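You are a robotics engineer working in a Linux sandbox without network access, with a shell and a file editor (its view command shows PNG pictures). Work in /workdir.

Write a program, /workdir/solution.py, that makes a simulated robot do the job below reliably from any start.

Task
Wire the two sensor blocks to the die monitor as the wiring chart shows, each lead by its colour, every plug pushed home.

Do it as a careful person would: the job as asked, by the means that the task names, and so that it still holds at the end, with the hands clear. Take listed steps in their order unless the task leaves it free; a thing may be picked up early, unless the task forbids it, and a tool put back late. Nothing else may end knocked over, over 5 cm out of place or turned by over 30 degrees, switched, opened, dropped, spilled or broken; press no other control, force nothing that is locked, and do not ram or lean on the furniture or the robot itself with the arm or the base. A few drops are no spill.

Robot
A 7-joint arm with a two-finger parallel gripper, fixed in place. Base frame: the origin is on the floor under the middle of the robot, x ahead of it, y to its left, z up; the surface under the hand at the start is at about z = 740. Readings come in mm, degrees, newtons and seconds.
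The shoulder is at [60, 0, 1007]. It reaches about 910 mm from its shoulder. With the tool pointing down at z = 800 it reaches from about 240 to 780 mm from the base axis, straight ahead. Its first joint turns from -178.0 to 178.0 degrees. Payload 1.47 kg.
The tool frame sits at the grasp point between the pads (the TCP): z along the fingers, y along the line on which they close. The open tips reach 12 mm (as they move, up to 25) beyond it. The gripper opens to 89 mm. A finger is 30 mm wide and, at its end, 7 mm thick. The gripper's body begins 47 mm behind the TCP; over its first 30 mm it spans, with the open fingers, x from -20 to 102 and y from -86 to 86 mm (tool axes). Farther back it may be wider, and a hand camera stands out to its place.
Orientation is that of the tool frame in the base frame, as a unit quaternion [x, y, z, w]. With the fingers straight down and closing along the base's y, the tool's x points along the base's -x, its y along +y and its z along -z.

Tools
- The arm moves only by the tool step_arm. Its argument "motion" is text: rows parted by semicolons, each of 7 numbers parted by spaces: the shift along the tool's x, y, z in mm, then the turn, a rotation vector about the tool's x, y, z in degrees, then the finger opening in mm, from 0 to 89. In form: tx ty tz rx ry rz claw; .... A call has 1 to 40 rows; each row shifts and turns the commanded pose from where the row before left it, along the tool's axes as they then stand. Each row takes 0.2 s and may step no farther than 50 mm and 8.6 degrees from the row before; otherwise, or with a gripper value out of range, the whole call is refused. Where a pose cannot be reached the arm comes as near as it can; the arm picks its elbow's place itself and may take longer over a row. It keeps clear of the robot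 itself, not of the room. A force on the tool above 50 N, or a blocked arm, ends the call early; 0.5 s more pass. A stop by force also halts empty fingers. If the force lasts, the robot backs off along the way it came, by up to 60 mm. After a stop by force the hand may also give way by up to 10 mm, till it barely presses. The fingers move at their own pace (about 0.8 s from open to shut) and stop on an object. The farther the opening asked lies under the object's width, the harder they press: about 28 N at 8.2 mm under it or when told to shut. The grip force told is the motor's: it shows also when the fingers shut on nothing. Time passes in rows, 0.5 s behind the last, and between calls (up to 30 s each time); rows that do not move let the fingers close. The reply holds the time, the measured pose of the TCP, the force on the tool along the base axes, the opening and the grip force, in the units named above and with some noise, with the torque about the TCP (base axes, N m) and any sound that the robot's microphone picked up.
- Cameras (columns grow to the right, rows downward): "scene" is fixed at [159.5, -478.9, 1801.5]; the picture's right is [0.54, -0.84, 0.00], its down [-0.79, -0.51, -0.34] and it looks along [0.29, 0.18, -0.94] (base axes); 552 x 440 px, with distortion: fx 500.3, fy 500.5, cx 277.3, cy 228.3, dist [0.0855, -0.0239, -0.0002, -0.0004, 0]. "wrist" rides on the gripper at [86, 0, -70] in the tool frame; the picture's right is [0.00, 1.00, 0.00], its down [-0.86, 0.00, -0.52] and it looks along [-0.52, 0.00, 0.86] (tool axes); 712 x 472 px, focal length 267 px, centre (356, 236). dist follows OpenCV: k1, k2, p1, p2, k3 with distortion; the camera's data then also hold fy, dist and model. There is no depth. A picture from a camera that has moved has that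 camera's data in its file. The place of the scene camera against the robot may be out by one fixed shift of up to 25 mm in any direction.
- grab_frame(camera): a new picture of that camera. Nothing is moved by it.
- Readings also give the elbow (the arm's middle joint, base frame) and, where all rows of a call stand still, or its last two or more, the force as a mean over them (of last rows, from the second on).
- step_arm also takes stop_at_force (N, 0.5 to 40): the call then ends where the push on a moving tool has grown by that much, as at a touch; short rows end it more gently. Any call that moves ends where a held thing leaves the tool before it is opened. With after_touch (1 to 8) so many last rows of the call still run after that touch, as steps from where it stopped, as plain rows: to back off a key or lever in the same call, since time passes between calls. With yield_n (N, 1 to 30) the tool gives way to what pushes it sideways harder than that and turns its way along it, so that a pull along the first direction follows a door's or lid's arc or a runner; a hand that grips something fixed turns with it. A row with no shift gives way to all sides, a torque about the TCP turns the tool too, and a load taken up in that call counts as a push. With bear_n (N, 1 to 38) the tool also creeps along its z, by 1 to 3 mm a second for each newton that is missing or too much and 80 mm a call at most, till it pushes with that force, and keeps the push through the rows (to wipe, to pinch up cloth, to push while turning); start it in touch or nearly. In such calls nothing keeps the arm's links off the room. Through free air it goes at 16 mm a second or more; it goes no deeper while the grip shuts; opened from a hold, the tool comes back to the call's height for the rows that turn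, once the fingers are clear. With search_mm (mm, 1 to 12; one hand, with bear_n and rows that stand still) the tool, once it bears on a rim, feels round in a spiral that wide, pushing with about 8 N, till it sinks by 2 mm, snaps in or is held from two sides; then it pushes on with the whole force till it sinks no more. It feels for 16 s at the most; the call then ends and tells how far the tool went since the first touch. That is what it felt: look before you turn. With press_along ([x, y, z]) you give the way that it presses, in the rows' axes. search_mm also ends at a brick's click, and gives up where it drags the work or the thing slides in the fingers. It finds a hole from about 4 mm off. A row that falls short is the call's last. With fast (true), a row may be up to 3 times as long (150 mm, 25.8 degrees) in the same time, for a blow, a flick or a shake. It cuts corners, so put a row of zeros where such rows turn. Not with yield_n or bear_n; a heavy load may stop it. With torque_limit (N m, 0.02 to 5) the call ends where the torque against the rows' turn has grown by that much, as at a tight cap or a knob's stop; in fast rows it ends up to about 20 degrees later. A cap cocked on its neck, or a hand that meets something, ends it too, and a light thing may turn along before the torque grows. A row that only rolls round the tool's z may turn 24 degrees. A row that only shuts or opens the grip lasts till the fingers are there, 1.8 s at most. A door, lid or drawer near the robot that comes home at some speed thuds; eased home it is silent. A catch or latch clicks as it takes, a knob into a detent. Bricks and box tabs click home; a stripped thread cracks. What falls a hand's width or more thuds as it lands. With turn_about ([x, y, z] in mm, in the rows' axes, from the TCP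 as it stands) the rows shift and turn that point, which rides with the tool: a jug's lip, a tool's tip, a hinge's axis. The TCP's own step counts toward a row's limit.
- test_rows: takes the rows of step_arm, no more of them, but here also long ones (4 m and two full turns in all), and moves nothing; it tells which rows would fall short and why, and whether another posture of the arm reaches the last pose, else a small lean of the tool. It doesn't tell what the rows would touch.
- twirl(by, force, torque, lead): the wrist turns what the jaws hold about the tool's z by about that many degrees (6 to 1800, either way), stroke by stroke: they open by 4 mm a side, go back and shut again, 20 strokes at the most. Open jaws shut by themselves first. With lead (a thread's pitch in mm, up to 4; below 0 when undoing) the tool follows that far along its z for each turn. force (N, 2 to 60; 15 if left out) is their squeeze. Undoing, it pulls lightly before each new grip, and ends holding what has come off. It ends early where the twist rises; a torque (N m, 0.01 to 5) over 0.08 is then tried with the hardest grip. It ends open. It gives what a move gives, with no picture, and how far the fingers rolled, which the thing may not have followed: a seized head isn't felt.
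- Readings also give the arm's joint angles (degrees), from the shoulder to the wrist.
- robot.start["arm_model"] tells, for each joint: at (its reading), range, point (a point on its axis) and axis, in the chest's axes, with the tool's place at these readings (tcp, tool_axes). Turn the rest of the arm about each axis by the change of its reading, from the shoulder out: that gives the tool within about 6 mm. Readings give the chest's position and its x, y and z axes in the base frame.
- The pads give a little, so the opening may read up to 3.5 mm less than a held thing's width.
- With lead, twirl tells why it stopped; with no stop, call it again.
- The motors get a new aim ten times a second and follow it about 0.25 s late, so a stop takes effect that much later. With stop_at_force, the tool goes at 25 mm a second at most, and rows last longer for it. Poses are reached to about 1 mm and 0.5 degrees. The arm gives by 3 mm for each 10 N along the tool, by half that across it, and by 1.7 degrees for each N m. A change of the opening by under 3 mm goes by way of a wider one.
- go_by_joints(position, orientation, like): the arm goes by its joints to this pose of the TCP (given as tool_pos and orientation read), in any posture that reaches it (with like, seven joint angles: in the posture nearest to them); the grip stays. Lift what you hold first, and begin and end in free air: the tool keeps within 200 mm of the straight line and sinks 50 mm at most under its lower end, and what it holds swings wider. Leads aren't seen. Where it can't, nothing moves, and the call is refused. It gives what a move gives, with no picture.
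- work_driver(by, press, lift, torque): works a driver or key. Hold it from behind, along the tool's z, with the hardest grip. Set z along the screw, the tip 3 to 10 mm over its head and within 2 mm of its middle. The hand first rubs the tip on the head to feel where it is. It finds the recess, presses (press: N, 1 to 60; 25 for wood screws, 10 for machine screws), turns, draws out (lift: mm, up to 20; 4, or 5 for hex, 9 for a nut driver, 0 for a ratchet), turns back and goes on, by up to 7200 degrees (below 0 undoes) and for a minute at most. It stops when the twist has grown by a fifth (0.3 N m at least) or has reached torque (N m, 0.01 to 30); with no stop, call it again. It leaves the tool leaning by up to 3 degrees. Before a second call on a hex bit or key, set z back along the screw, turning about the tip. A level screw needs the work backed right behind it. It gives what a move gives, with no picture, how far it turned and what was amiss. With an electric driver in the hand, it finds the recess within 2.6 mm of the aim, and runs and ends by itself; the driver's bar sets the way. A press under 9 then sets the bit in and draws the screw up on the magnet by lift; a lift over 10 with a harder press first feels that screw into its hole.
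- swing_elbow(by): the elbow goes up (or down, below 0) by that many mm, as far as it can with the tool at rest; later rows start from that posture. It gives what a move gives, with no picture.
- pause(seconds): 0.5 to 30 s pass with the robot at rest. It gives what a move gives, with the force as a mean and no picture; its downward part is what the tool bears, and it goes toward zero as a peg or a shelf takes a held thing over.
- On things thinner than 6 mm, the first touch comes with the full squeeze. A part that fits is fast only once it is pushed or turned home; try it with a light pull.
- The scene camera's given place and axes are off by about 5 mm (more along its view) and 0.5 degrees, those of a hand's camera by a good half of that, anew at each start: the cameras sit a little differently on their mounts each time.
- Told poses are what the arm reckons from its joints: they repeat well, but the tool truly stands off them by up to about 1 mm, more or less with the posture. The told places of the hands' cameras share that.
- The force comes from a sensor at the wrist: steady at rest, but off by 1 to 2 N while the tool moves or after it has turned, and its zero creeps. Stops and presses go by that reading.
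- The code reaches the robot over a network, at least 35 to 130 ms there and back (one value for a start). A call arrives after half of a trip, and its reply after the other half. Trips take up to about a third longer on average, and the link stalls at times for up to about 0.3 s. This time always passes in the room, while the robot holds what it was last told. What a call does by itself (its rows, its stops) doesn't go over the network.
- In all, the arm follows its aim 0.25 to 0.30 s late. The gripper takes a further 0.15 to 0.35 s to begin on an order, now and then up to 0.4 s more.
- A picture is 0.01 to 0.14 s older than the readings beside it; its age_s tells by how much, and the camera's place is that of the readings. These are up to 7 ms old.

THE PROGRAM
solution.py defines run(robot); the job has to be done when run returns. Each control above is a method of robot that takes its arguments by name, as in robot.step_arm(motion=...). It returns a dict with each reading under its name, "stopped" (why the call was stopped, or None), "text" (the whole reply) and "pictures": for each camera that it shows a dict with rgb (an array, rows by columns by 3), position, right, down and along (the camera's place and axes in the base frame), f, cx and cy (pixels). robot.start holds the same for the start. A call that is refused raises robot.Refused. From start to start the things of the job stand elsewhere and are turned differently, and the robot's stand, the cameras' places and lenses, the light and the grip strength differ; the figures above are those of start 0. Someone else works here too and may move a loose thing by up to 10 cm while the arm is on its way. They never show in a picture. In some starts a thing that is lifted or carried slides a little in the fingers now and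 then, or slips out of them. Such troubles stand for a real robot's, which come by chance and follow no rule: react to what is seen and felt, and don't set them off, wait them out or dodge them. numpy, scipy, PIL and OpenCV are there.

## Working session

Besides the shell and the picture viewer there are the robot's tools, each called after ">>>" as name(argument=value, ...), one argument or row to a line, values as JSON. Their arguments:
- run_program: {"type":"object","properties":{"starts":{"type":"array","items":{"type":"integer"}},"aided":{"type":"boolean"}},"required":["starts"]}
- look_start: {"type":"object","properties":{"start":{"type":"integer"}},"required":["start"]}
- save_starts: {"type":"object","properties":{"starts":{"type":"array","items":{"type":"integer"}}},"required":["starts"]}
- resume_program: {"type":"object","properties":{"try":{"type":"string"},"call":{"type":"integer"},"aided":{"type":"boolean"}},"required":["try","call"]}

Start 0 reads:
time: 0.0
tool_pos: [455.4, 82.3, 1008.5]
orientation: [-0.001, 1.0, 0.0, 0.0]
force: [0.0, 0.0, 0.0]
moment: [0.0, 0.0, 0.0]
opening: 88.7
gripper_force: 0.1
joint angles: [54.7, -18.3, -38.2, 124.4, -11.9, 70.5, -158.1]
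elbow: [56.0, -62.0, 1298.1]
chest position: [-0.1, -0.1, 1007.0]
chest axes: [[1.0, 0.0004, 0.0], [-0.0004, 1.0, 0.0], [0.0, 0.0, 1.0]]
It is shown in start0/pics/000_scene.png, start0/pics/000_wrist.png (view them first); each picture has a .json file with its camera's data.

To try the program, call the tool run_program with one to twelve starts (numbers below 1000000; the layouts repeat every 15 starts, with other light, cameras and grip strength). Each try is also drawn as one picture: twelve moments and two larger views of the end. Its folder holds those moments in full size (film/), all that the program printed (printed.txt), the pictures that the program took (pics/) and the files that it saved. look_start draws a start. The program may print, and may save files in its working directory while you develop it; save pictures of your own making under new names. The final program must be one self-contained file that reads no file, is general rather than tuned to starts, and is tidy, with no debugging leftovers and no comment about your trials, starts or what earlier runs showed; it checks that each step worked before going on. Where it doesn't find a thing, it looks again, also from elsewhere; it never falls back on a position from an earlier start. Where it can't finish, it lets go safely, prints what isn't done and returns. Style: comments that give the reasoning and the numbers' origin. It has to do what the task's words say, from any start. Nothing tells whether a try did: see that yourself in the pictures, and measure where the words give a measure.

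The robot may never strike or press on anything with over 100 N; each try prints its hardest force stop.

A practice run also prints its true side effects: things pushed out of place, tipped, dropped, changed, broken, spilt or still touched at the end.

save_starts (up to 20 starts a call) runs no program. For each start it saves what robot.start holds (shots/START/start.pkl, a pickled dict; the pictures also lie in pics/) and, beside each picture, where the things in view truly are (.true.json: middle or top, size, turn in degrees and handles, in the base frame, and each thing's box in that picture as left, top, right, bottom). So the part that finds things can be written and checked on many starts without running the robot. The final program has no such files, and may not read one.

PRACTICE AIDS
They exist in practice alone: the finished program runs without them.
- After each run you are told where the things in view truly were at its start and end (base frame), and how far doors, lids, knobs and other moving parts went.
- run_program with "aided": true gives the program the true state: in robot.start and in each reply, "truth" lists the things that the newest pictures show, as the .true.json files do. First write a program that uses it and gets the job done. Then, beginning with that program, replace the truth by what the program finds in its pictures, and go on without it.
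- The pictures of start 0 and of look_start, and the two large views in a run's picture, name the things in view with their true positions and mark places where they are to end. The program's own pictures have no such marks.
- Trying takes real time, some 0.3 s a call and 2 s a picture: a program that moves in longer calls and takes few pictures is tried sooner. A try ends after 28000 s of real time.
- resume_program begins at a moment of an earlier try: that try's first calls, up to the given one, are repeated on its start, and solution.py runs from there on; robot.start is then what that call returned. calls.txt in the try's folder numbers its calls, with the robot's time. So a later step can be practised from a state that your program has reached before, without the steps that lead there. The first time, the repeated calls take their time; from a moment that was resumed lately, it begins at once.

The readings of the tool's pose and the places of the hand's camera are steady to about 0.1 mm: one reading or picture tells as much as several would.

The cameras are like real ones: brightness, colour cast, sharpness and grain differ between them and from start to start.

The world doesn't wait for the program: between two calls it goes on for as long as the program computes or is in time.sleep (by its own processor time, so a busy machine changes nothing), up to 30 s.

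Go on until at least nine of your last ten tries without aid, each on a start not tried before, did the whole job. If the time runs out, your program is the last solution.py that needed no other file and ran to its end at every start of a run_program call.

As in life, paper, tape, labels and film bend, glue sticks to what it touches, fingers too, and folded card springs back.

```bash
cd /workdir; ls -laR . | head -50; cat start0/pics/*.json; nproc; free -g; python -V
```

```text
.:
total 16
drwxr-xr-x  4 agent agent 4096 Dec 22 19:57 .
drwxr-xr-x 22 root  root  4096 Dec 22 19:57 ..
drwxr-xr-x  2 agent agent 4096 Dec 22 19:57 pics
drwxr-xr-x  3 agent agent 4096 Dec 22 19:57 start0

./pics:
total 8
drwxr-xr-x 2 agent agent 4096 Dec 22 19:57 .
drwxr-xr-x 4 agent agent 4096 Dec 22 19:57 ..

./start0:
total 12
drwxr-xr-x 3 agent agent 4096 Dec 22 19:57 .
drwxr-xr-x 4 agent agent 4096 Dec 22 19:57 ..
drwxr-xr-x 2 agent agent 4096 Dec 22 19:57 pics

./start0/pics:
total 896
drwxr-xr-x 2 agent agent   4096 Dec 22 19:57 .
drwxr-xr-x 3 agent agent   4096 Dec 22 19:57 ..
-rw-r--r-- 1 agent agent    276 Jan  1  1970 000_scene.json
-rw-r--r-- 1 agent agent 409079 Jan  1  1970 000_scene.png
-rw-r--r-- 1 agent agent    189 Jan  1  1970 000_wrist.json
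-rw-r--r-- 1 agent agent 488646 Jan  1  1970 000_wrist.png
{"position": [159.5, -478.9, 1801.5], "right": [0.5402, -0.8416, 0.0], "down": [-0.7914, -0.508, -0.3401], "along": [0.2862, 0.1837, -0.9404], "f": 500.3, "cx": 277.3, "cy": 228.3, "fy": 500.5, "dist": [0.0855, -0.0239, -0.0002, -0.0004, 0], "model": "radial", "age_s": 0.049}{"position": [368.1, 82.2, 1079.0], "right": [-0.001, 1.0, 0.0006], "down": [0.8565, 0.0005, 0.5161], "along": [0.5161, 0.001, -0.8565], "f": 267.0, "cx": 356.0, "cy": 236.0, "age_s": 0.05}2
               total        used        free      shared  buff/cache   available
Mem:               3           0           3           0           0           3
Swap:              0           0           0
Python 3.13.15
```

View /workdir/start0/pics/000_scene.png

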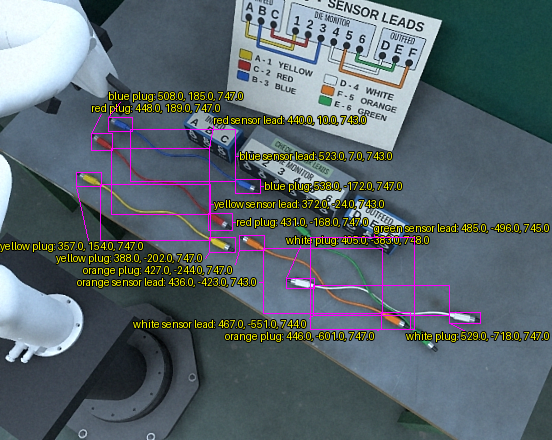

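View /workdir/start0/pics/000_wrist.png

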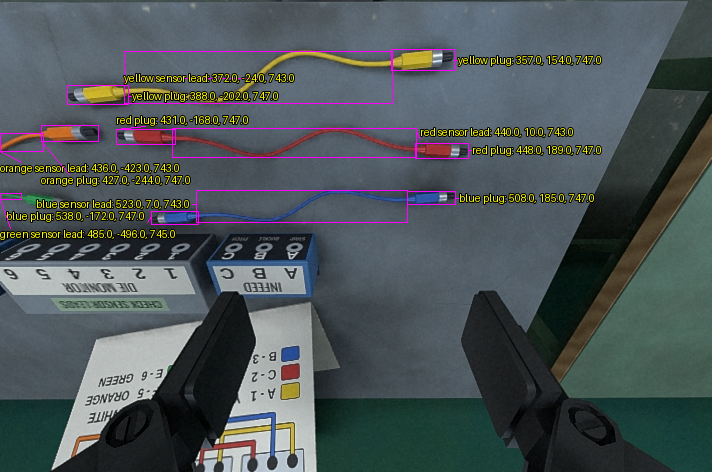

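>>> save_starts(
  starts=[0,1,2,3,4,5,6,7,8,9,10,11,12,13,14],
)

```text
shots/0: start.pkl, pics/000_scene.true.json, pics/000_wrist.true.json
shots/1: start.pkl, pics/000_scene.true.json, pics/000_wrist.true.json
shots/2: start.pkl, pics/000_scene.true.json, pics/000_wrist.true.json
shots/3: start.pkl, pics/000_scene.true.json, pics/000_wrist.true.json
shots/4: start.pkl, pics/000_scene.true.json, pics/000_wrist.true.json
shots/5: start.pkl, pics/000_scene.true.json, pics/000_wrist.true.json
shots/6: start.pkl, pics/000_scene.true.json, pics/000_wrist.true.json
shots/7: start.pkl, pics/000_scene.true.json, pics/000_wrist.true.json
shots/8: start.pkl, pics/000_scene.true.json, pics/000_wrist.true.json
shots/9: start.pkl, pics/000_scene.true.json, pics/000_wrist.true.json
shots/10: start.pkl, pics/000_scene.true.json, pics/000_wrist.true.json
shots/11: start.pkl, pics/000_scene.true.json, pics/000_wrist.true.json
shots/12: start.pkl, pics/000_scene.true.json, pics/000_wrist.true.json
shots/13: start.pkl, pics/000_scene.true.json, pics/000_wrist.true.json
shots/14: start.pkl, pics/000_scene.true.json, pics/000_wrist.true.json
```

```bash
cd /workdir; ls -la shots/0 shots/0/pics; cat shots/0/pics/000_scene.true.json; echo; cat shots/0/pics/000_wrist.true.json; python -c "
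import pickle
d=pickle.load(open('shots/0/start.pkl','rb'))
for k,v in d.items():
    if k=='pictures':
        for c,p in v.items():
            print(c,{a:(b if a!='rgb' else b.shape) for a,b in p.items()})
    else: print(k,':',v)
"; pip list 2>/dev/null
```

```text
shots/0:
total 1712
drwxr-xr-x  3 agent agent    4096 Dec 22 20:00 .
drwxr-xr-x 17 agent agent    4096 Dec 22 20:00 ..
drwxr-xr-x  2 agent agent    4096 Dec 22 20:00 pics
-rw-r--r--  1 agent agent 1739628 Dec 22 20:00 start.pkl

shots/0/pics:
total 912
drwxr-xr-x 2 agent agent   4096 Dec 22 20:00 .
drwxr-xr-x 3 agent agent   4096 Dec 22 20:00 ..
-rw-r--r-- 1 agent agent    276 Jan  1  1970 000_scene.json
-rw-r--r-- 1 agent agent 407473 Jan  1  1970 000_scene.png
-rw-r--r-- 1 agent agent   3027 Jan  1  1970 000_scene.true.json
-rw-r--r-- 1 agent agent    189 Jan  1  1970 000_wrist.json
-rw-r--r-- 1 agent agent 496422 Jan  1  1970 000_wrist.png
-rw-r--r-- 1 agent agent   2900 Jan  1  1970 000_wrist.true.json
{"time_s": 0.0, "things": [{"name": "yellow sensor lead", "centre": [372.0, -24.0, 743.0], "corners": [[360.0, 120.0, 747.0], [385.0, -168.0, 747.0], [385.0, -168.0, 747.0], [360.0, 120.0, 747.0]], "top_z": 747.0, "box": [100, 184, 210, 240]}, {"name": "yellow plug", "centre": [357.0, 154.0, 747.0], "size": [15.0, 15.0, 52.0], "yaw": 5.0, "tilt": 91, "foot_top_z": [739.0, 755.0], "box": [76, 172, 101, 186]}, {"name": "yellow plug", "centre": [388.0, -202.0, 747.0], "size": [15.0, 15.0, 52.0], "yaw": -175.0, "tilt": 91, "foot_top_z": [739.0, 756.0], "box": [209, 237, 235, 252]}, {"name": "red sensor lead", "centre": [440.0, 10.0, 743.0], "corners": [[447.0, 155.0, 747.0], [433.0, -134.0, 747.0], [433.0, -134.0, 747.0], [447.0, 155.0, 747.0]], "top_z": 747.0, "box": [111, 148, 209, 214]}, {"name": "red plug",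 "centre": [448.0, 189.0, 747.0], "size": [15.0, 15.0, 52.0], "yaw": -3.0, "tilt": 91, "foot_top_z": [739.0, 755.0], "box": [91, 133, 112, 150]}, {"name": "red plug", "centre": [431.0, -168.0, 747.0], "size": [15.0, 15.0, 52.0], "yaw": 177.0, "tilt": 91, "foot_top_z": [739.0, 756.0], "box": [208, 213, 232, 230]}, {"name": "blue sensor lead", "centre": [523.0, 7.0, 743.0], "corners": [[511.0, 151.0, 747.0], [535.0, -138.0, 747.0], [535.0, -138.0, 747.0], [511.0, 151.0, 747.0]], "top_z": 747.0, "box": [130, 129, 235, 181]}, {"name": "blue plug", "centre": [508.0, 185.0, 747.0], "size": [15.0, 15.0, 52.0], "yaw": 5.0, "tilt": 91, "foot_top_z": [739.0, 755.0], "box": [108, 117, 132, 131]}, {"name": "blue plug", "centre": [538.0, -172.0, 747.0], "size": [15.0, 15.0, 52.0], "yaw": -175.0, "tilt": 91, "foot_top_z": [739.0, 756.0], "box": [235, 179, 260, 193]}, {"name": "white sensor lead", "centre": [467.0, -551.0, 744.0], "corners": [[417.0, -415.0, 748.0], [518.0, -686.0, 747.0], [518.0, -686.0, 747.0], [417.0, -415.0, 748.0]], "top_z": 748.0, "box": [313, 285, 449, 315]}, {"name": "white plug", "centre": [405.0, -383.0, 748.0], "size": [15.0, 15.0, 52.0], "yaw": 19.0, "tilt": 89, "foot_top_z": [740.0, 756.0], "box": [286, 278, 314, 288]}, {"name": "white plug", "centre": [529.0, -718.0, 747.0], "size": [15.0, 15.0, 52.0], "yaw": -160.0, "tilt": 91, "foot_top_z": [739.0, 756.0], "box": [449, 312, 480, 323]}, {"name": "orange sensor lead", "centre": [436.0, -423.0, 743.0], "corners": [[429.0, -278.0, 747.0], [444.0, -568.0, 747.0], [444.0, -568.0, 747.0], [429.0, -278.0, 747.0]], "top_z": 747.0, "box": [263, 248, 382, 313]}, {"name": "orange plug", "centre": [427.0, -244.0, 747.0], "size": [15.0, 15.0, 52.0], "yaw": 3.0, "tilt": 91, "foot_top_z": [739.0, 756.0], "box": [239, 235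, 264, 250]}, {"name": "orange plug", "centre": [446.0, -601.0, 747.0], "size": [15.0, 15.0, 52.0], "yaw": -177.0, "tilt": 91, "foot_top_z": [739.0, 756.0], "box": [381, 312, 410, 329]}, {"name": "green sensor lead", "centre": [485.0, -496.0, 745.0], "corners": [[449.0, -638.0, 747.0], [449.0, -638.0, 747.0], [508.0, -354.0, 747.0], [508.0, -354.0, 747.0]], "top_z": 747.0, "box": [310, 237, 414, 329]}]}
{"time_s": 0.0, "things": [{"name": "yellow sensor lead", "centre": [372.0, -24.0, 743.0], "corners": [[360.0, 120.0, 747.0], [385.0, -168.0, 747.0], [385.0, -168.0, 747.0], [360.0, 120.0, 747.0]], "top_z": 747.0, "box": [124, 51, 392, 103]}, {"name": "yellow plug", "centre": [357.0, 154.0, 747.0], "size": [15.0, 15.0, 52.0], "yaw": 5.0, "tilt": 91, "foot_top_z": [739.0, 755.0], "box": [391, 49, 454, 70]}, {"name": "yellow plug", "centre": [388.0, -202.0, 747.0], "size": [15.0, 15.0, 52.0], "yaw": -175.0, "tilt": 91, "foot_top_z": [739.0, 756.0], "box": [67, 85, 128, 104]}, {"name": "red sensor lead", "centre": [440.0, 10.0, 743.0], "corners": [[447.0, 155.0, 747.0], [433.0, -134.0, 747.0], [433.0, -134.0, 747.0], [447.0, 155.0, 747.0]], "top_z": 747.0, "box": [172, 128, 416, 157]}, {"name": "red plug", "centre": [448.0, 189.0, 747.0], "size": [15.0, 15.0, 52.0], "yaw": -3.0, "tilt": 91, "foot_top_z": [739.0, 755.0], "box": [415, 143, 468, 158]}, {"name": "red plug", "centre": [431.0, -168.0, 747.0], "size": [15.0, 15.0, 52.0], "yaw": 177.0, "tilt": 91, "foot_top_z": [739.0, 756.0], "box": [116, 129, 175, 144]}, {"name": "blue sensor lead", "centre": [523.0, 7.0, 743.0], "corners": [[511.0, 151.0, 747.0], [535.0, -138.0, 747.0], [535.0, -138.0, 747.0], [511.0, 151.0, 747.0]], "top_z": 747.0, "box": [196, 190, 407, 222]}, {"name": "blue plug", "centre": [508.0, 185.0, 747.0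], "size": [15.0, 15.0, 52.0], "yaw": 5.0, "tilt": 91, "foot_top_z": [739.0, 755.0], "box": [407, 191, 455, 204]}, {"name": "blue plug", "centre": [538.0, -172.0, 747.0], "size": [15.0, 15.0, 52.0], "yaw": -175.0, "tilt": 91, "foot_top_z": [739.0, 756.0], "box": [151, 211, 198, 224]}, {"name": "white sensor lead", "centre": [467.0, -551.0, 744.0], "corners": [[417.0, -415.0, 748.0], [518.0, -686.0, 747.0], [518.0, -686.0, 747.0], [417.0, -415.0, 748.0]], "top_z": 748.0}, {"name": "white plug", "centre": [405.0, -383.0, 748.0], "size": [15.0, 15.0, 52.0], "yaw": 19.0, "tilt": 89, "foot_top_z": [740.0, 756.0]}, {"name": "white plug", "centre": [529.0, -718.0, 747.0], "size": [15.0, 15.0, 52.0], "yaw": -160.0, "tilt": 91, "foot_top_z": [739.0, 756.0]}, {"name": "orange sensor lead", "centre": [436.0, -423.0, 743.0], "corners": [[429.0, -278.0, 747.0], [444.0, -568.0, 747.0], [444.0, -568.0, 747.0], [429.0, -278.0, 747.0]], "top_z": 747.0, "box": [0, 133, 43, 151]}, {"name": "orange plug", "centre": [427.0, -244.0, 747.0], "size": [15.0, 15.0, 52.0], "yaw": 3.0, "tilt": 91, "foot_top_z": [739.0, 756.0], "box": [41, 125, 98, 141]}, {"name": "orange plug", "centre": [446.0, -601.0, 747.0], "size": [15.0, 15.0, 52.0], "yaw": -177.0, "tilt": 91, "foot_top_z": [739.0, 756.0]}, {"name": "green sensor lead", "centre": [485.0, -496.0, 745.0], "corners": [[449.0, -638.0, 747.0], [449.0, -638.0, 747.0], [508.0, -354.0, 747.0], [508.0, -354.0, 747.0]], "top_z": 747.0, "box": [0, 193, 21, 199]}]}stopped : None
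text : time: 0.0
tool_pos: [455.4, 82.3, 1008.5]
orientation: [-0.001, 1.0, 0.0, 0.0]
force: [0.0, 0.0, 0.0]
moment: [0.0, 0.0, 0.0]
opening: 88.7
gripper_force: 0.1
joint angles: [54.7, -18.3, -38.2, 124.4, -11.9, 70.5, -158.1]
elbow: [56.0, -62.0, 1298.1]
chest position: [-0.1, -0.1, 1007.0]
chest axes: [[1.0, 0.0004, 0.0], [-0.0004, 1.0, 0.0], [0.0, 0.0, 1.0]]
time : 0.0
tool_pos : [455.4, 82.3, 1008.5]
orientation : [-0.001, 1.0, 0.0, 0.0]
force : [0.0, 0.0, 0.0]
moment : [0.0, 0.0, 0.0]
opening : 88.7
gripper_force : 0.1
joint angles : [54.7, -18.3, -38.2, 124.4, -11.9, 70.5, -158.1]
elbow : [56.0, -62.0, 1298.1]
chest position : [-0.1, -0.1, 1007.0]
chest axes : [[1.0, 0.0004, 0.0], [-0.0004, 1.0, 0.0], [0.0, 0.0, 1.0]]
scene {'position': array([ 159.5, -478.9, 1801.5]), 'right': array([ 0.5402, -0.8416,  0.    ]), 'down': array([-0.7914, -0.508 , -0.3401]), 'along': array([ 0.2862,  0.1837, -0.9404]), 'f': 500.3, 'cx': 277.3, 'cy': 228.3, 'fy': 500.5, 'dist': array([ 0.0855, -0.0239, -0.0002, -0.0004,  0.    ]), 'model': 'radial', 'age_s': 0.049, 'rgb': (440, 552, 3)}
wrist {'position': array([ 368.1,   82.2, 1079. ]), 'right': array([-1.e-03,  1.e+00,  6.e-04]), 'down': array([8.565e-01, 5.000e-04, 5.161e-01]), 'along': array([ 0.5161,  0.001 , -0.8565]), 'f': 267.0, 'cx': 356.0, 'cy': 236.0, 'age_s': 0.05, 'rgb': (472, 712, 3)}
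arm_model : {'at': [54.68, -18.25, -38.18, 124.44, -11.85, 70.52, -158.09], 'range': [[-175.0, 175.0], [-116.0, 118.0], [-175.0, 175.0], [-3.0, 181.0], [-175.0, 175.0], [-95.0, 178.0], [-175.0, 175.0]], 'point': [[60.0, 0.0, 0.0], [60.0, 0.0, 0.0], [6.9, -74.9, 278.3], [56.1, -61.7, 291.2], [385.0, 53.6, 248.3], [385.0, 53.6, 248.3], [455.4, 82.0, 151.3]], 'axis': [[0.0, 0.0, 1.0], [-0.8159, 0.5782, 0.0], [-0.1811, -0.2556, 0.9497], [-0.302, 0.9334, 0.1936], [0.8743, 0.3521, -0.334], [-0.3736, 0.9276, 0.0001], [-0.0005, -0.0001, -1.0]], 'slides': [False, False, False, False, False, False, False], 'tcp': [455.4, 82.0, 1.5], 'tool_axes': [[-1.0, -0.0005, 0.0005], [-0.0005, 1.0, -0.0001], [-0.0005, -0.0001, -1.0]]}
```

```bash
cd /workdir; mkdir -p v; python -c "
from PIL import Image
for k,(a,b) in enumerate([(0,6),(6,12),(12,15)]):
    im=Image.new('RGB',(552*3,440*2))
    for i in range(a,b):
        im.paste(Image.open(f'shots/{i}/pics/000_scene.png'),(552*((i-a)%3),440*((i-a)//3)))
    im.save(f'v/sc{k}.png')
Image.open('shots/0/pics/000_scene.png').crop((170,0,460,270)).resize((1160,1080),Image.LANCZOS).save('v/a.png')
"; python - <<'E'
import pickle,json
for i in range(15):
    d=pickle.load(open(f'/workdir/shots/{i}/start.pkl','rb'))
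    p=d.get('pictures',d)
    print(i,d['tool_pos'],d['orientation'],d['joint angles'],d['chest position'],p['scene']['position'],p['scene']['f'],p['scene']['rgb'].shape,p['wrist']['f'],p['wrist']['rgb'].shape,p['wrist']['position'], list(p['wrist'].keys()))
print(d.keys())
E
```

```text
0 [455.4, 82.3, 1008.5] [-0.001, 1.0, 0.0, 0.0] [54.7, -18.3, -38.2, 124.4, -11.9, 70.5, -158.1] [-0.1, -0.1, 1007.0] [ 159.5 -478.9 1801.5] 500.3 (440, 552, 3) 267.0 (472, 712, 3) [ 368.1   82.2 1079. ] ['position', 'right', 'down', 'along', 'f', 'cx', 'cy', 'age_s', 'rgb']
1 [140.3, 420.6, 1035.0] [0.0, 1.0, 0.001, 0.0] [78.3, -9.9, 0.8, 116.4, 0.1, 73.4, -100.9] [0.1, -0.1, 1007.1] [ 357.9  -89.  1811.5] 484.7 (440, 552, 3) 267.0 (472, 712, 3) [  54.3  419.6 1105.4] ['position', 'right', 'down', 'along', 'f', 'cx', 'cy', 'age_s', 'rgb']
2 [95.6, 515.3, 1011.3] [0.0, 1.0, 0.0, 0.0] [85.9, 7.6, 0.2, 100.4, 0.0, 72.0, -94.0] [0.1, 0.2, 1006.9] [ 275.6  222.8 1868.3] 475.9 (440, 552, 3) 267.0 (472, 712, 3) [  10.5  515.6 1081.8] ['position', 'right', 'down', 'along', 'f', 'cx', 'cy', 'age_s', 'rgb']
3 [485.7, -107.2, 1055.7] [0.0, 1.0, 0.0, 0.0] [-54.8, -10.1, 37.2, 110.9, 6.2, 77.3, 160.6] [0.1, 0.1, 1007.1] [ 387.   -98.6 1848.3] 470.8 (440, 552, 3) 267.0 (472, 712, 3) [ 398.9 -106.4 1126.3] ['position', 'right', 'down', 'along', 'f', 'cx', 'cy', 'age_s', 'rgb']
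4 [186.8, 392.0, 1043.6] [0.0, 1.0, 0.0, 0.0] [71.8, -13.0, 0.3, 118.0, 0.0, 75.0, -107.9] [-0.1, 0.0, 1007.0] [ 194.2   59.4 2234.2] 597.7 (440, 552, 3) 267.0 (472, 712, 3) [ 100.3  390.8 1114.2] ['position', 'right', 'down', 'along', 'f', 'cx', 'cy', 'age_s', 'rgb']
5 [409.1, 342.9, 1080.3] [0.001, 1.0, 0.0, 0.0] [42.8, 2.1, 1.7, 95.8, -0.1, 82.0, -135.4] [-0.1, -0.2, 1007.0] [-186.8  474.7 1659.4] 436.3 (440, 552, 3) 267.0 (472, 712, 3) [ 321.5  342.6 1151.1] ['position', 'right', 'down', 'along', 'f', 'cx', 'cy', 'age_s', 'rgb']
6 [518.4, 26.8, 1019.8] [0.0, 1.0, 0.0, 0.0] [95.9, -32.1, -76.1, 110.4, -31.6, 79.9, -151.7] [-0.3, 0.1, 1006.8] [-356.9  408.2 1515.4] 516.8 (440, 552, 3) 267.0 (472, 712, 3) [ 431.2   27.1 1090.5] ['position', 'right', 'down', 'along', 'f', 'cx', 'cy', 'age_s', 'rgb']
7 [392.0, -15.8, 1058.8] [0.0, 1.0, 0.001, 0.001] [81.5, -62.1, -48.3, 124.6, -42.5, 102.5, -137.6] [0.1, -0.1, 1007.0] [ 398.2  182.5 1843.7] 489.0 (440, 552, 3) 267.0 (472, 712, 3) [ 304.9  -14.9 1129.3] ['position', 'right', 'down', 'along', 'f', 'cx', 'cy', 'age_s', 'rgb']
8 [391.2, 15.2, 1082.9] [0.001, 1.0, 0.001, 0.001] [85.0, -58.1, -46.5, 121.0, -39.2, 103.2, -134.6] [-0.1, 0.1, 1007.0] [ 212.2  188.  1848.1] 462.4 (440, 552, 3) 267.0 (472, 712, 3) [ 305.6   15.6 1153.3] ['position', 'right', 'down', 'along', 'f', 'cx', 'cy', 'age_s', 'rgb']
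9 [406.8, 317.5, 1086.0] [0.001, 1.0, 0.0, -0.001] [42.2, -1.6, 0.2, 99.2, 0.1, 82.4, -137.5] [-0.1, -0.0, 1007.0] [ 322.2  159.3 1872.8] 445.0 (440, 552, 3) 267.0 (472, 712, 3) [ 320.   318.8 1156.4] ['position', 'right', 'down', 'along', 'f', 'cx', 'cy', 'age_s', 'rgb']
10 [322.1, 307.9, 1048.2] [0.0, 1.0, 0.002, 0.001] [47.9, -14.7, 1.5, 118.9, 0.4, 75.6, -130.8] [-0.0, 0.0, 1007.0] [ 660.   -90.7 1786.4] 486.7 (440, 552, 3) 267.0 (472, 712, 3) [ 235.1  308.6 1118.3] ['position', 'right', 'down', 'along', 'f', 'cx', 'cy', 'age_s', 'rgb']
11 [387.9, 341.8, 1107.0] [0.0, 1.0, 0.0, 0.0] [46.0, -0.4, 0.2, 94.4, 0.0, 86.0, -133.8] [-0.1, 0.0, 1006.8] [ 264.9 -159.6 2135.8] 597.7 (440, 552, 3) 267.0 (472, 712, 3) [ 302.1  340.9 1177.6] ['position', 'right', 'down', 'along', 'f', 'cx', 'cy', 'age_s', 'rgb']
12 [383.2, 259.6, 1081.9] [0.0, 1.0, 0.0, 0.0] [42.2, -12.5, -3.0, 111.2, -0.7, 81.2, -140.6] [-0.2, 0.1, 1007.0] [ 265.2  280.3 1853.8] 465.0 (440, 552, 3) 267.0 (472, 712, 3) [ 297.9  259.1 1152.4] ['position', 'right', 'down', 'along', 'f', 'cx', 'cy', 'age_s', 'rgb']
13 [364.2, 163.5, 1098.9] [0.0, 1.0, 0.0, 0.001] [64.3, -29.3, -26.4, 119.3, -12.6, 87.4, -138.6] [0.4, 0.1, 1006.8] [ 255.8  163.4 1843.2] 456.4 (440, 552, 3) 267.0 (472, 712, 3) [ 277.   162.7 1169.5] ['position', 'right', 'down', 'along', 'f', 'cx', 'cy', 'age_s', 'rgb']
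14 [205.8, 481.0, 1030.4] [-0.001, 1.0, 0.0, 0.0] [72.6, 4.6, 0.6, 101.0, -0.1, 74.3, -106.9] [0.0, 0.0, 1007.1] [ 371.2  100.1 1868.6] 555.9 (440, 552, 3) 267.0 (472, 712, 3) [ 120.4  480.9 1100.9] ['position', 'right', 'down', 'along', 'f', 'cx', 'cy', 'age_s', 'rgb']
dict_keys(['stopped', 'text', 'time', 'tool_pos', 'orientation', 'force', 'moment', 'opening', 'gripper_force', 'joint angles', 'elbow', 'chest position', 'chest axes', 'pictures', 'arm_model'])
```

View /workdir/v/sc0.png

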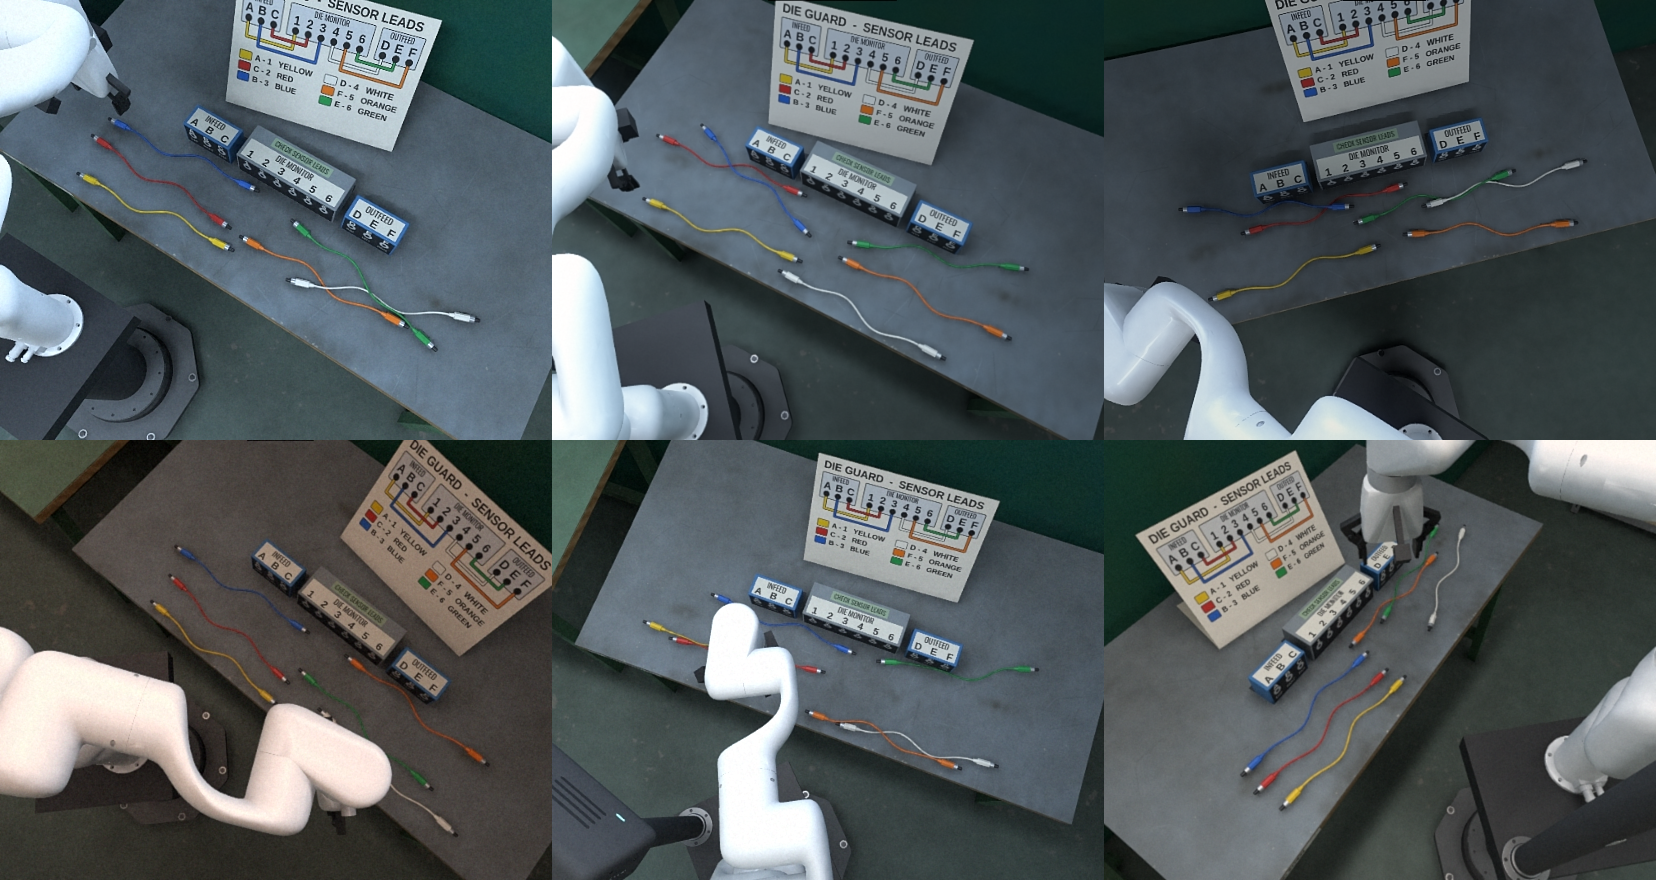

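View /workdir/v/a.png

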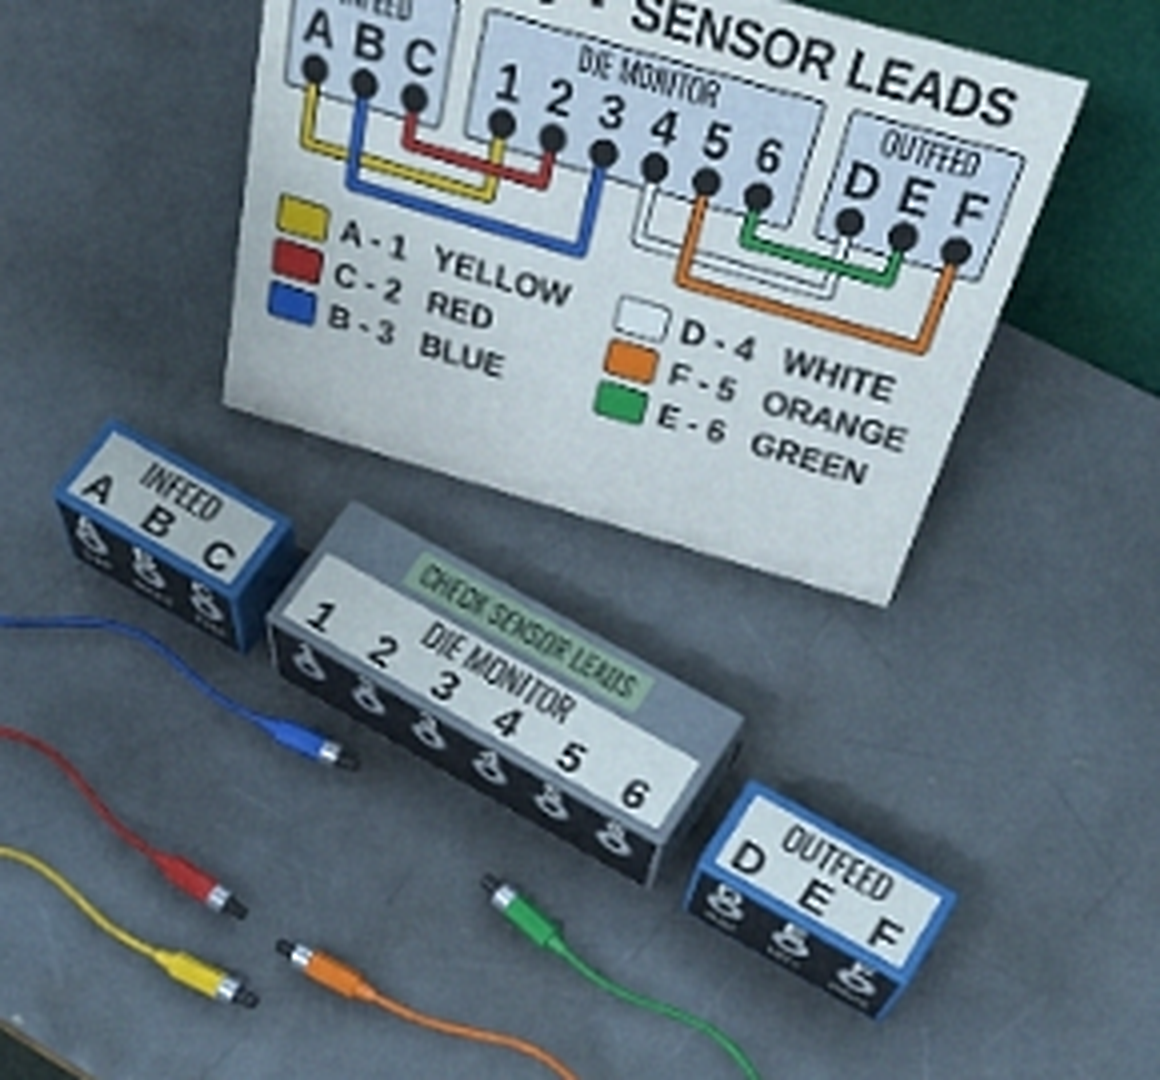

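View /workdir/v/sc1.png

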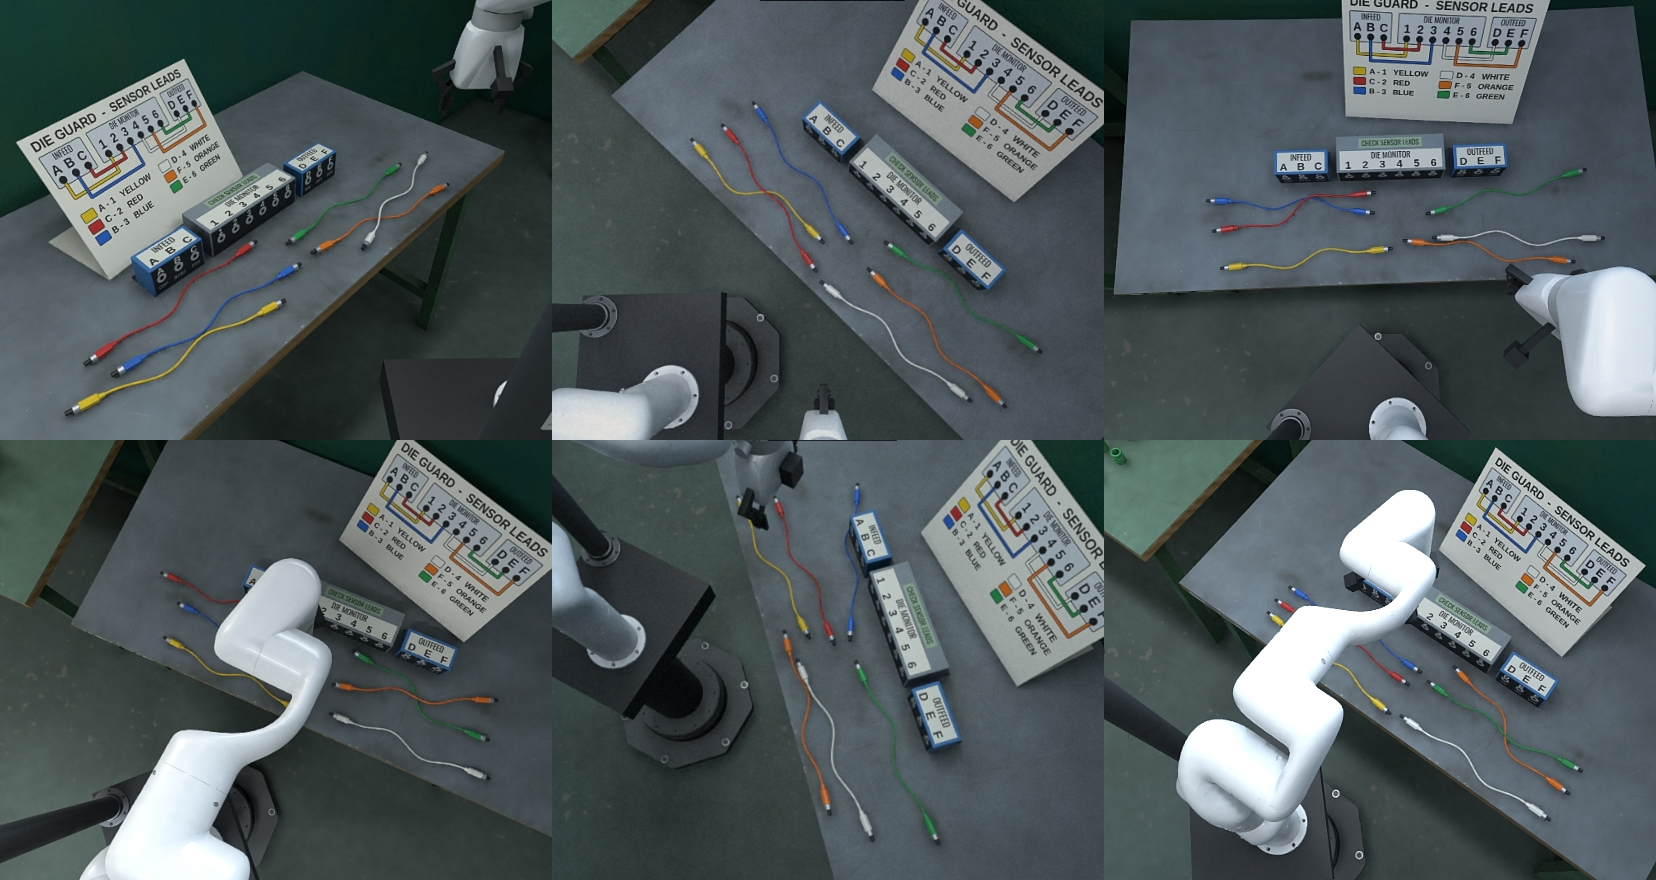

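View /workdir/v/sc2.png

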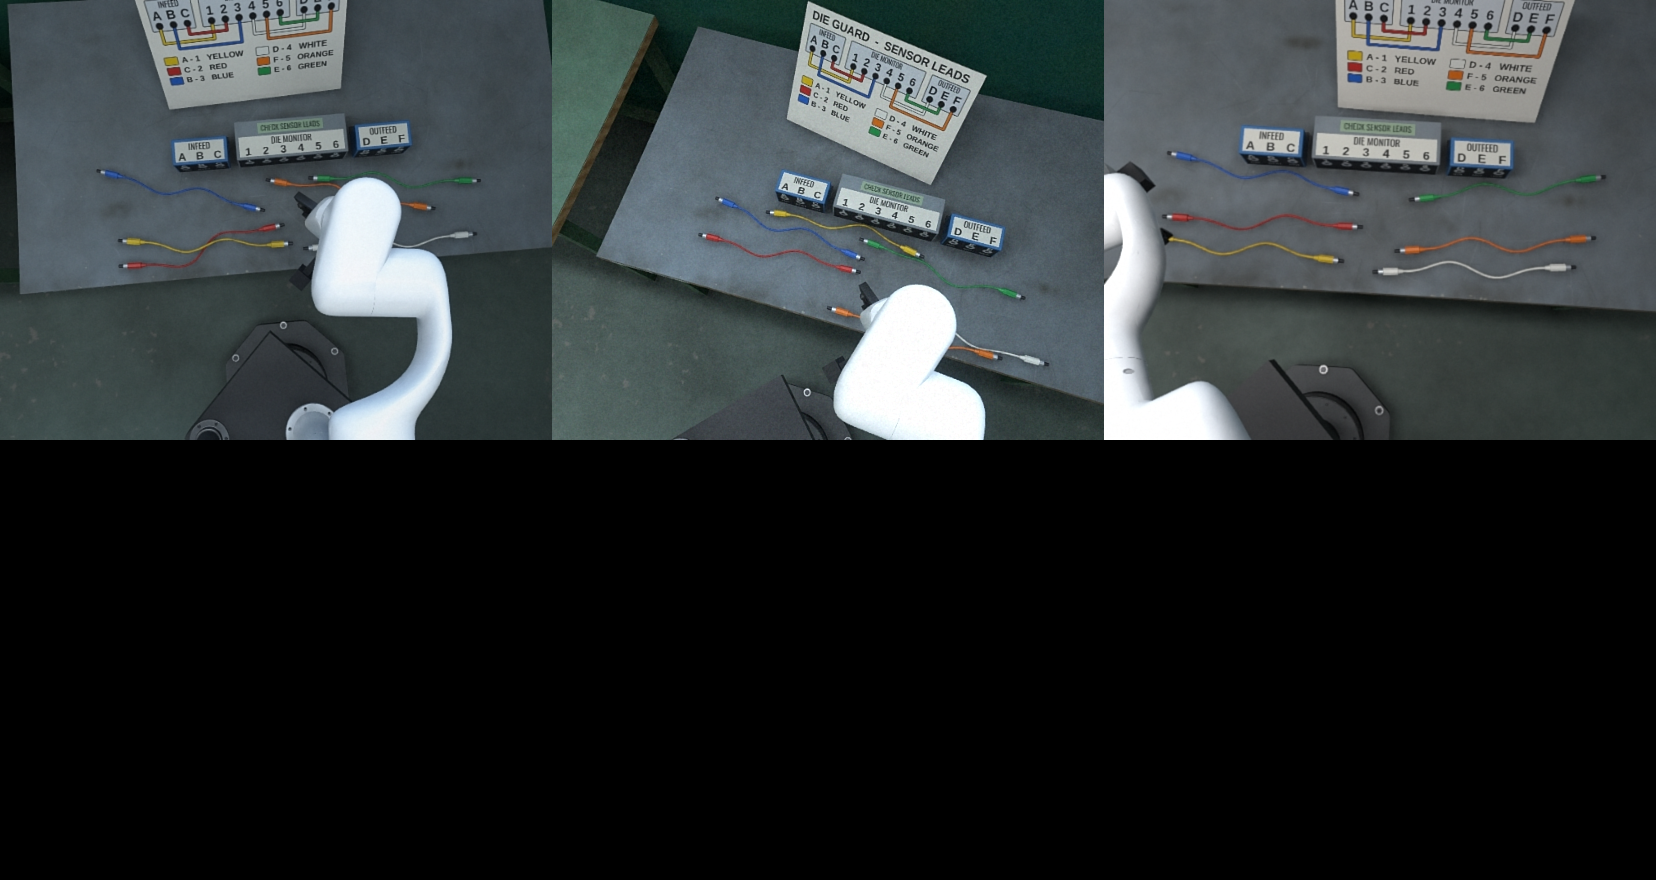

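```bash
cd /workdir; python - <<'E'
import pickle,json
for i in range(15):
    t={}
    for c in ('scene','wrist'):
        for th in json.load(open(f'shots/{i}/pics/000_{c}.true.json'))['things']:
            t[(th['name'],tuple(th.get('centre',th.get('top',[0]))))]=th
    print(i)
    s=''
    for (n,c),th in t.items():
        if 'plug' in n: s+=f" {n.split()[0]}{[int(x) for x in c]}@{th['yaw']:.0f}"
        elif 'lead' not in n: print('   ',th)
    print(s)
E
python -c "import cv2,scipy,numpy;print(cv2.__version__,scipy.__version__,numpy.__version__)"; python -c "import matplotlib" ; python -c "import mujoco"; which gcc g++
```

```text
0
 yellow[357, 154, 747]@5 yellow[388, -202, 747]@-175 red[448, 189, 747]@-3 red[431, -168, 747]@177 blue[508, 185, 747]@5 blue[538, -172, 747]@-175 white[405, -383, 748]@19 white[529, -718, 747]@-160 orange[427, -244, 747]@3 orange[446, -601, 747]@-177
1
 yellow[104, 478, 747]@49 yellow[375, 245, 747]@-131 red[168, 636, 747]@48 red[434, 398, 747]@-133 blue[270, 627, 747]@23 blue[421, 303, 747]@-155 white[355, 208, 747]@44 white[602, -51, 747]@-136 orange[495, 196, 747]@45 orange[750, -55, 747]@-135
2
 yellow[120, 553, 747]@49 yellow[389, 317, 747]@-131 red[283, 577, 747]@48 red[550, 339, 747]@-132 blue[252, 727, 747]@32 blue[442, 424, 747]@-148 white[556, 246, 747]@47 white[817, 1, 747]@-134 orange[471, 248, 747]@35 orange[676, -46, 747]@-145
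3
 yellow[147, 328, 747]@45 yellow[401, 76, 747]@-135 red[193, 393, 747]@42 red[433, 128, 747]@-138 blue[215, 472, 747]@51 blue[491, 246, 747]@-129 white[529, 25, 747]@42 white[767, -242, 747]@-138 orange[609, 150, 747]@46 orange[864, -100, 747]@-134
4
 yellow[-8, 677, 747]@43 yellow[235, 415, 747]@-137 red[36, 612, 747]@52 red[319, 393, 747]@-128 blue[176, 674, 747]@42 blue[414, 406, 747]@-138 white[327, 232, 747]@50 white[602, 3, 747]@-130 orange[270, 292, 747]@44 orange[521, 36, 747]@-136
5
 yellow[88, 605, 747]@40 yellow[318, 331, 747]@-140 red[128, 655, 747]@37 red[345, 371, 747]@-143 blue[172, 681, 747]@40 blue[403, 408, 747]@-140 white[477, 214, 747]@62 white[792, 45, 747]@-118 orange[456, 415, 747]@44 orange[703, 157, 747]@-136
6
 yellow[92, 705, 747]@32 yellow[280, 400, 747]@-148 red[184, 703, 747]@46 red[440, 453, 747]@-134 blue[158, 651, 747]@37 blue[373, 365, 747]@-143 white[448, 200, 747]@58 white[754, 13, 747]@-122 orange[432, 300, 747]@34 orange[627, 0, 747]@-147
7
 yellow[106, 550, 747]@39 yellow[376, 338, 747]@-136 red[176, 584, 747]@39 red[362, 275, 747]@-146 blue[246, 637, 747]@33 blue[443, 338, 747]@-147 white[403, 219, 747]@51 white[680, -7, 747]@-129 orange[507, 244, 747]@43 orange[753, -17, 747]@-137
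8
 yellow[55, 527, 747]@50 yellow[327, 296, 747]@-130 red[104, 607, 747]@53 red[401, 420, 747]@-130 blue[143, 668, 747]@42 blue[366, 390, 747]@-144 white[448, 209, 747]@43 white[692, -53, 747]@-137 orange[393, 253, 747]@36 orange[602, -37, 747]@-144
9
 yellow[165, 502, 747]@40 yellow[394, 228, 747]@-140 red[217, 673, 747]@47 red[477, 427, 747]@-133 blue[229, 578, 747]@43 blue[472, 315, 747]@-137 white[489, 166, 747]@46 white[748, -80, 747]@-134 orange[526, 237, 747]@57 orange[846, 74, 747]@-115
10
 yellow[122, 430, 747]@54 yellow[412, 221, 747]@-126 red[199, 471, 747]@49 red[469, 236, 747]@-131 blue[353, 591, 747]@25 blue[504, 266, 747]@-155 white[450, 136, 747]@51 white[727, -89, 747]@-129 orange[390, 178, 747]@43 orange[633, -85, 747]@-137
11
 yellow[99, 504, 747]@40 yellow[330, 231, 747]@-140 red[124, 537, 747]@47 red[385, 293, 747]@-133 blue[162, 568, 747]@46 blue[420, 320, 747]@-134 white[387, 187, 747]@45 white[640, -65, 747]@-135 orange[531, 286, 747]@32 orange[698, -16, 747]@-137
12
 yellow[115, 606, 747]@36 yellow[340, 327, 747]@-136 red[73, 566, 747]@43 red[359, 368, 747]@-128 blue[203, 752, 747]@27 blue[363, 432, 747]@-153 white[382, 263, 747]@45 white[635, 10, 747]@-135 orange[446, 434, 747]@30 orange[625, 124, 747]@-150
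13
 yellow[329, 563, 747]@54 yellow[577, 307, 747]@-146 red[157, 589, 747]@47 red[420, 346, 747]@-133 blue[231, 654, 747]@37 blue[447, 371, 747]@-142 white[423, 216, 747]@46 white[678, -35, 747]@-134 orange[345, 277, 747]@45 orange[597, 23, 747]@-135
14
 yellow[150, 554, 747]@41 yellow[384, 284, 747]@-139 red[204, 562, 747]@45 red[458, 310, 747]@-135 blue[291, 660, 747]@36 blue[501, 370, 747]@-144 white[450, 193, 747]@50 white[723, -38, 747]@-130 orange[512, 196, 747]@52 orange[795, -23, 747]@-128
4.12.0 1.16.1 2.3.5Traceback (most recent call last):
  File "<string>", line 1, in <module>
    import matplotlib
ModuleNotFoundError: No module named 'matplotlib'
which: no gcc in (/usr/local/sbin:/usr/local/bin:/usr/sbin:/usr/bin:/sbin:/bin)
which: no g++ in (/usr/local/sbin:/usr/local/bin:/usr/sbin:/usr/bin:/sbin:/bin)
```

```bash
cd /workdir; cat > util.py <<'E'
import numpy as np, cv2, pickle, json
from PIL import Image
def load(i):
    return pickle.load(open(f'/workdir/shots/{i}/start.pkl','rb'))
def camR(p): return np.array([p['right'],p['down'],p['along']],float).T
def rays(p,uv):
    uv=np.asarray(uv,float).reshape(-1,2)
    K=np.array([[p['f'],0,p['cx']],[0,p.get('fy',p['f']),p['cy']],[0,0,1]])
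    n=cv2.undistortPoints(uv.reshape(-1,1,2),K,np.array(p.get('dist',[0]*5),float)).reshape(-1,2)
    d=np.c_[n,np.ones(len(n))]@camR(p).T
    return d/np.linalg.norm(d,axis=1)[:,None]
def onz(p,uv,z):
    d=rays(p,uv); o=np.array(p['position']); return o+d*((z-o[2])/d[:,2])[:,None]
def proj(p,X):
    X=np.asarray(X,float).reshape(-1,3); c=(X-p['position'])@camR(p)
    n=c[:,:2]/c[:,2:]
    if 'dist' in p:
        k1,k2,p1,p2,k3=p['dist']; r2=(n**2).sum(1); x,y=n.T
        s=1+k1*r2+k2*r2**2+k3*r2**3
        n=np.c_[x*s+2*p1*x*y+p2*(r2+2*x*x),y*s+p1*(r2+2*y*y)+2*p2*x*y]
    return n*[p['f'],p.get('fy',p['f'])]+[p['cx'],p['cy']]
def tri(ps,uvs):
    A=np.zeros((3,3));b=np.zeros(3)
    for p,uv in zip(ps,uvs):
        d=rays(p,uv)[0];M=np.eye(3)-np.outer(d,d);A+=M;b+=M@p['position']
    return np.linalg.solve(A,b)
def loadpic(path):
    p=json.load(open(path.replace('.png','.json'))); p['rgb']=np.array(Image.open(path).convert('RGB'))
    for k in ('position','right','down','along'): p[k]=np.array(p[k])
    return p
def zoom(src,box,s,out):
    im=Image.open(src) if isinstance(src,str) else Image.fromarray(src)
    im=im.crop(box); im.resize((im.width*s,im.height*s),Image.BICUBIC).save(out)
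E
python - <<'E'
from util import *
d=load(0);s=d['pictures']['scene'];w=d['pictures']['wrist']
for n,a,b in [('A',(170+92/4,545/4),(293,248)),('C',(170+205/4,607/4),(233,248)),('1',(170+310/4,668/4),(175,249))]:
    print(n,tri([s,w],[a,b]))
zoom(w['rgb'],(0,180,340,330),4,'v/a.png')
E
```

```text
A [553.15735107   1.56626767 795.07332597]
C [555.10053912 -75.08715129 793.80251869]
1 [ 554.52685701 -147.20794511  796.69218537]
```

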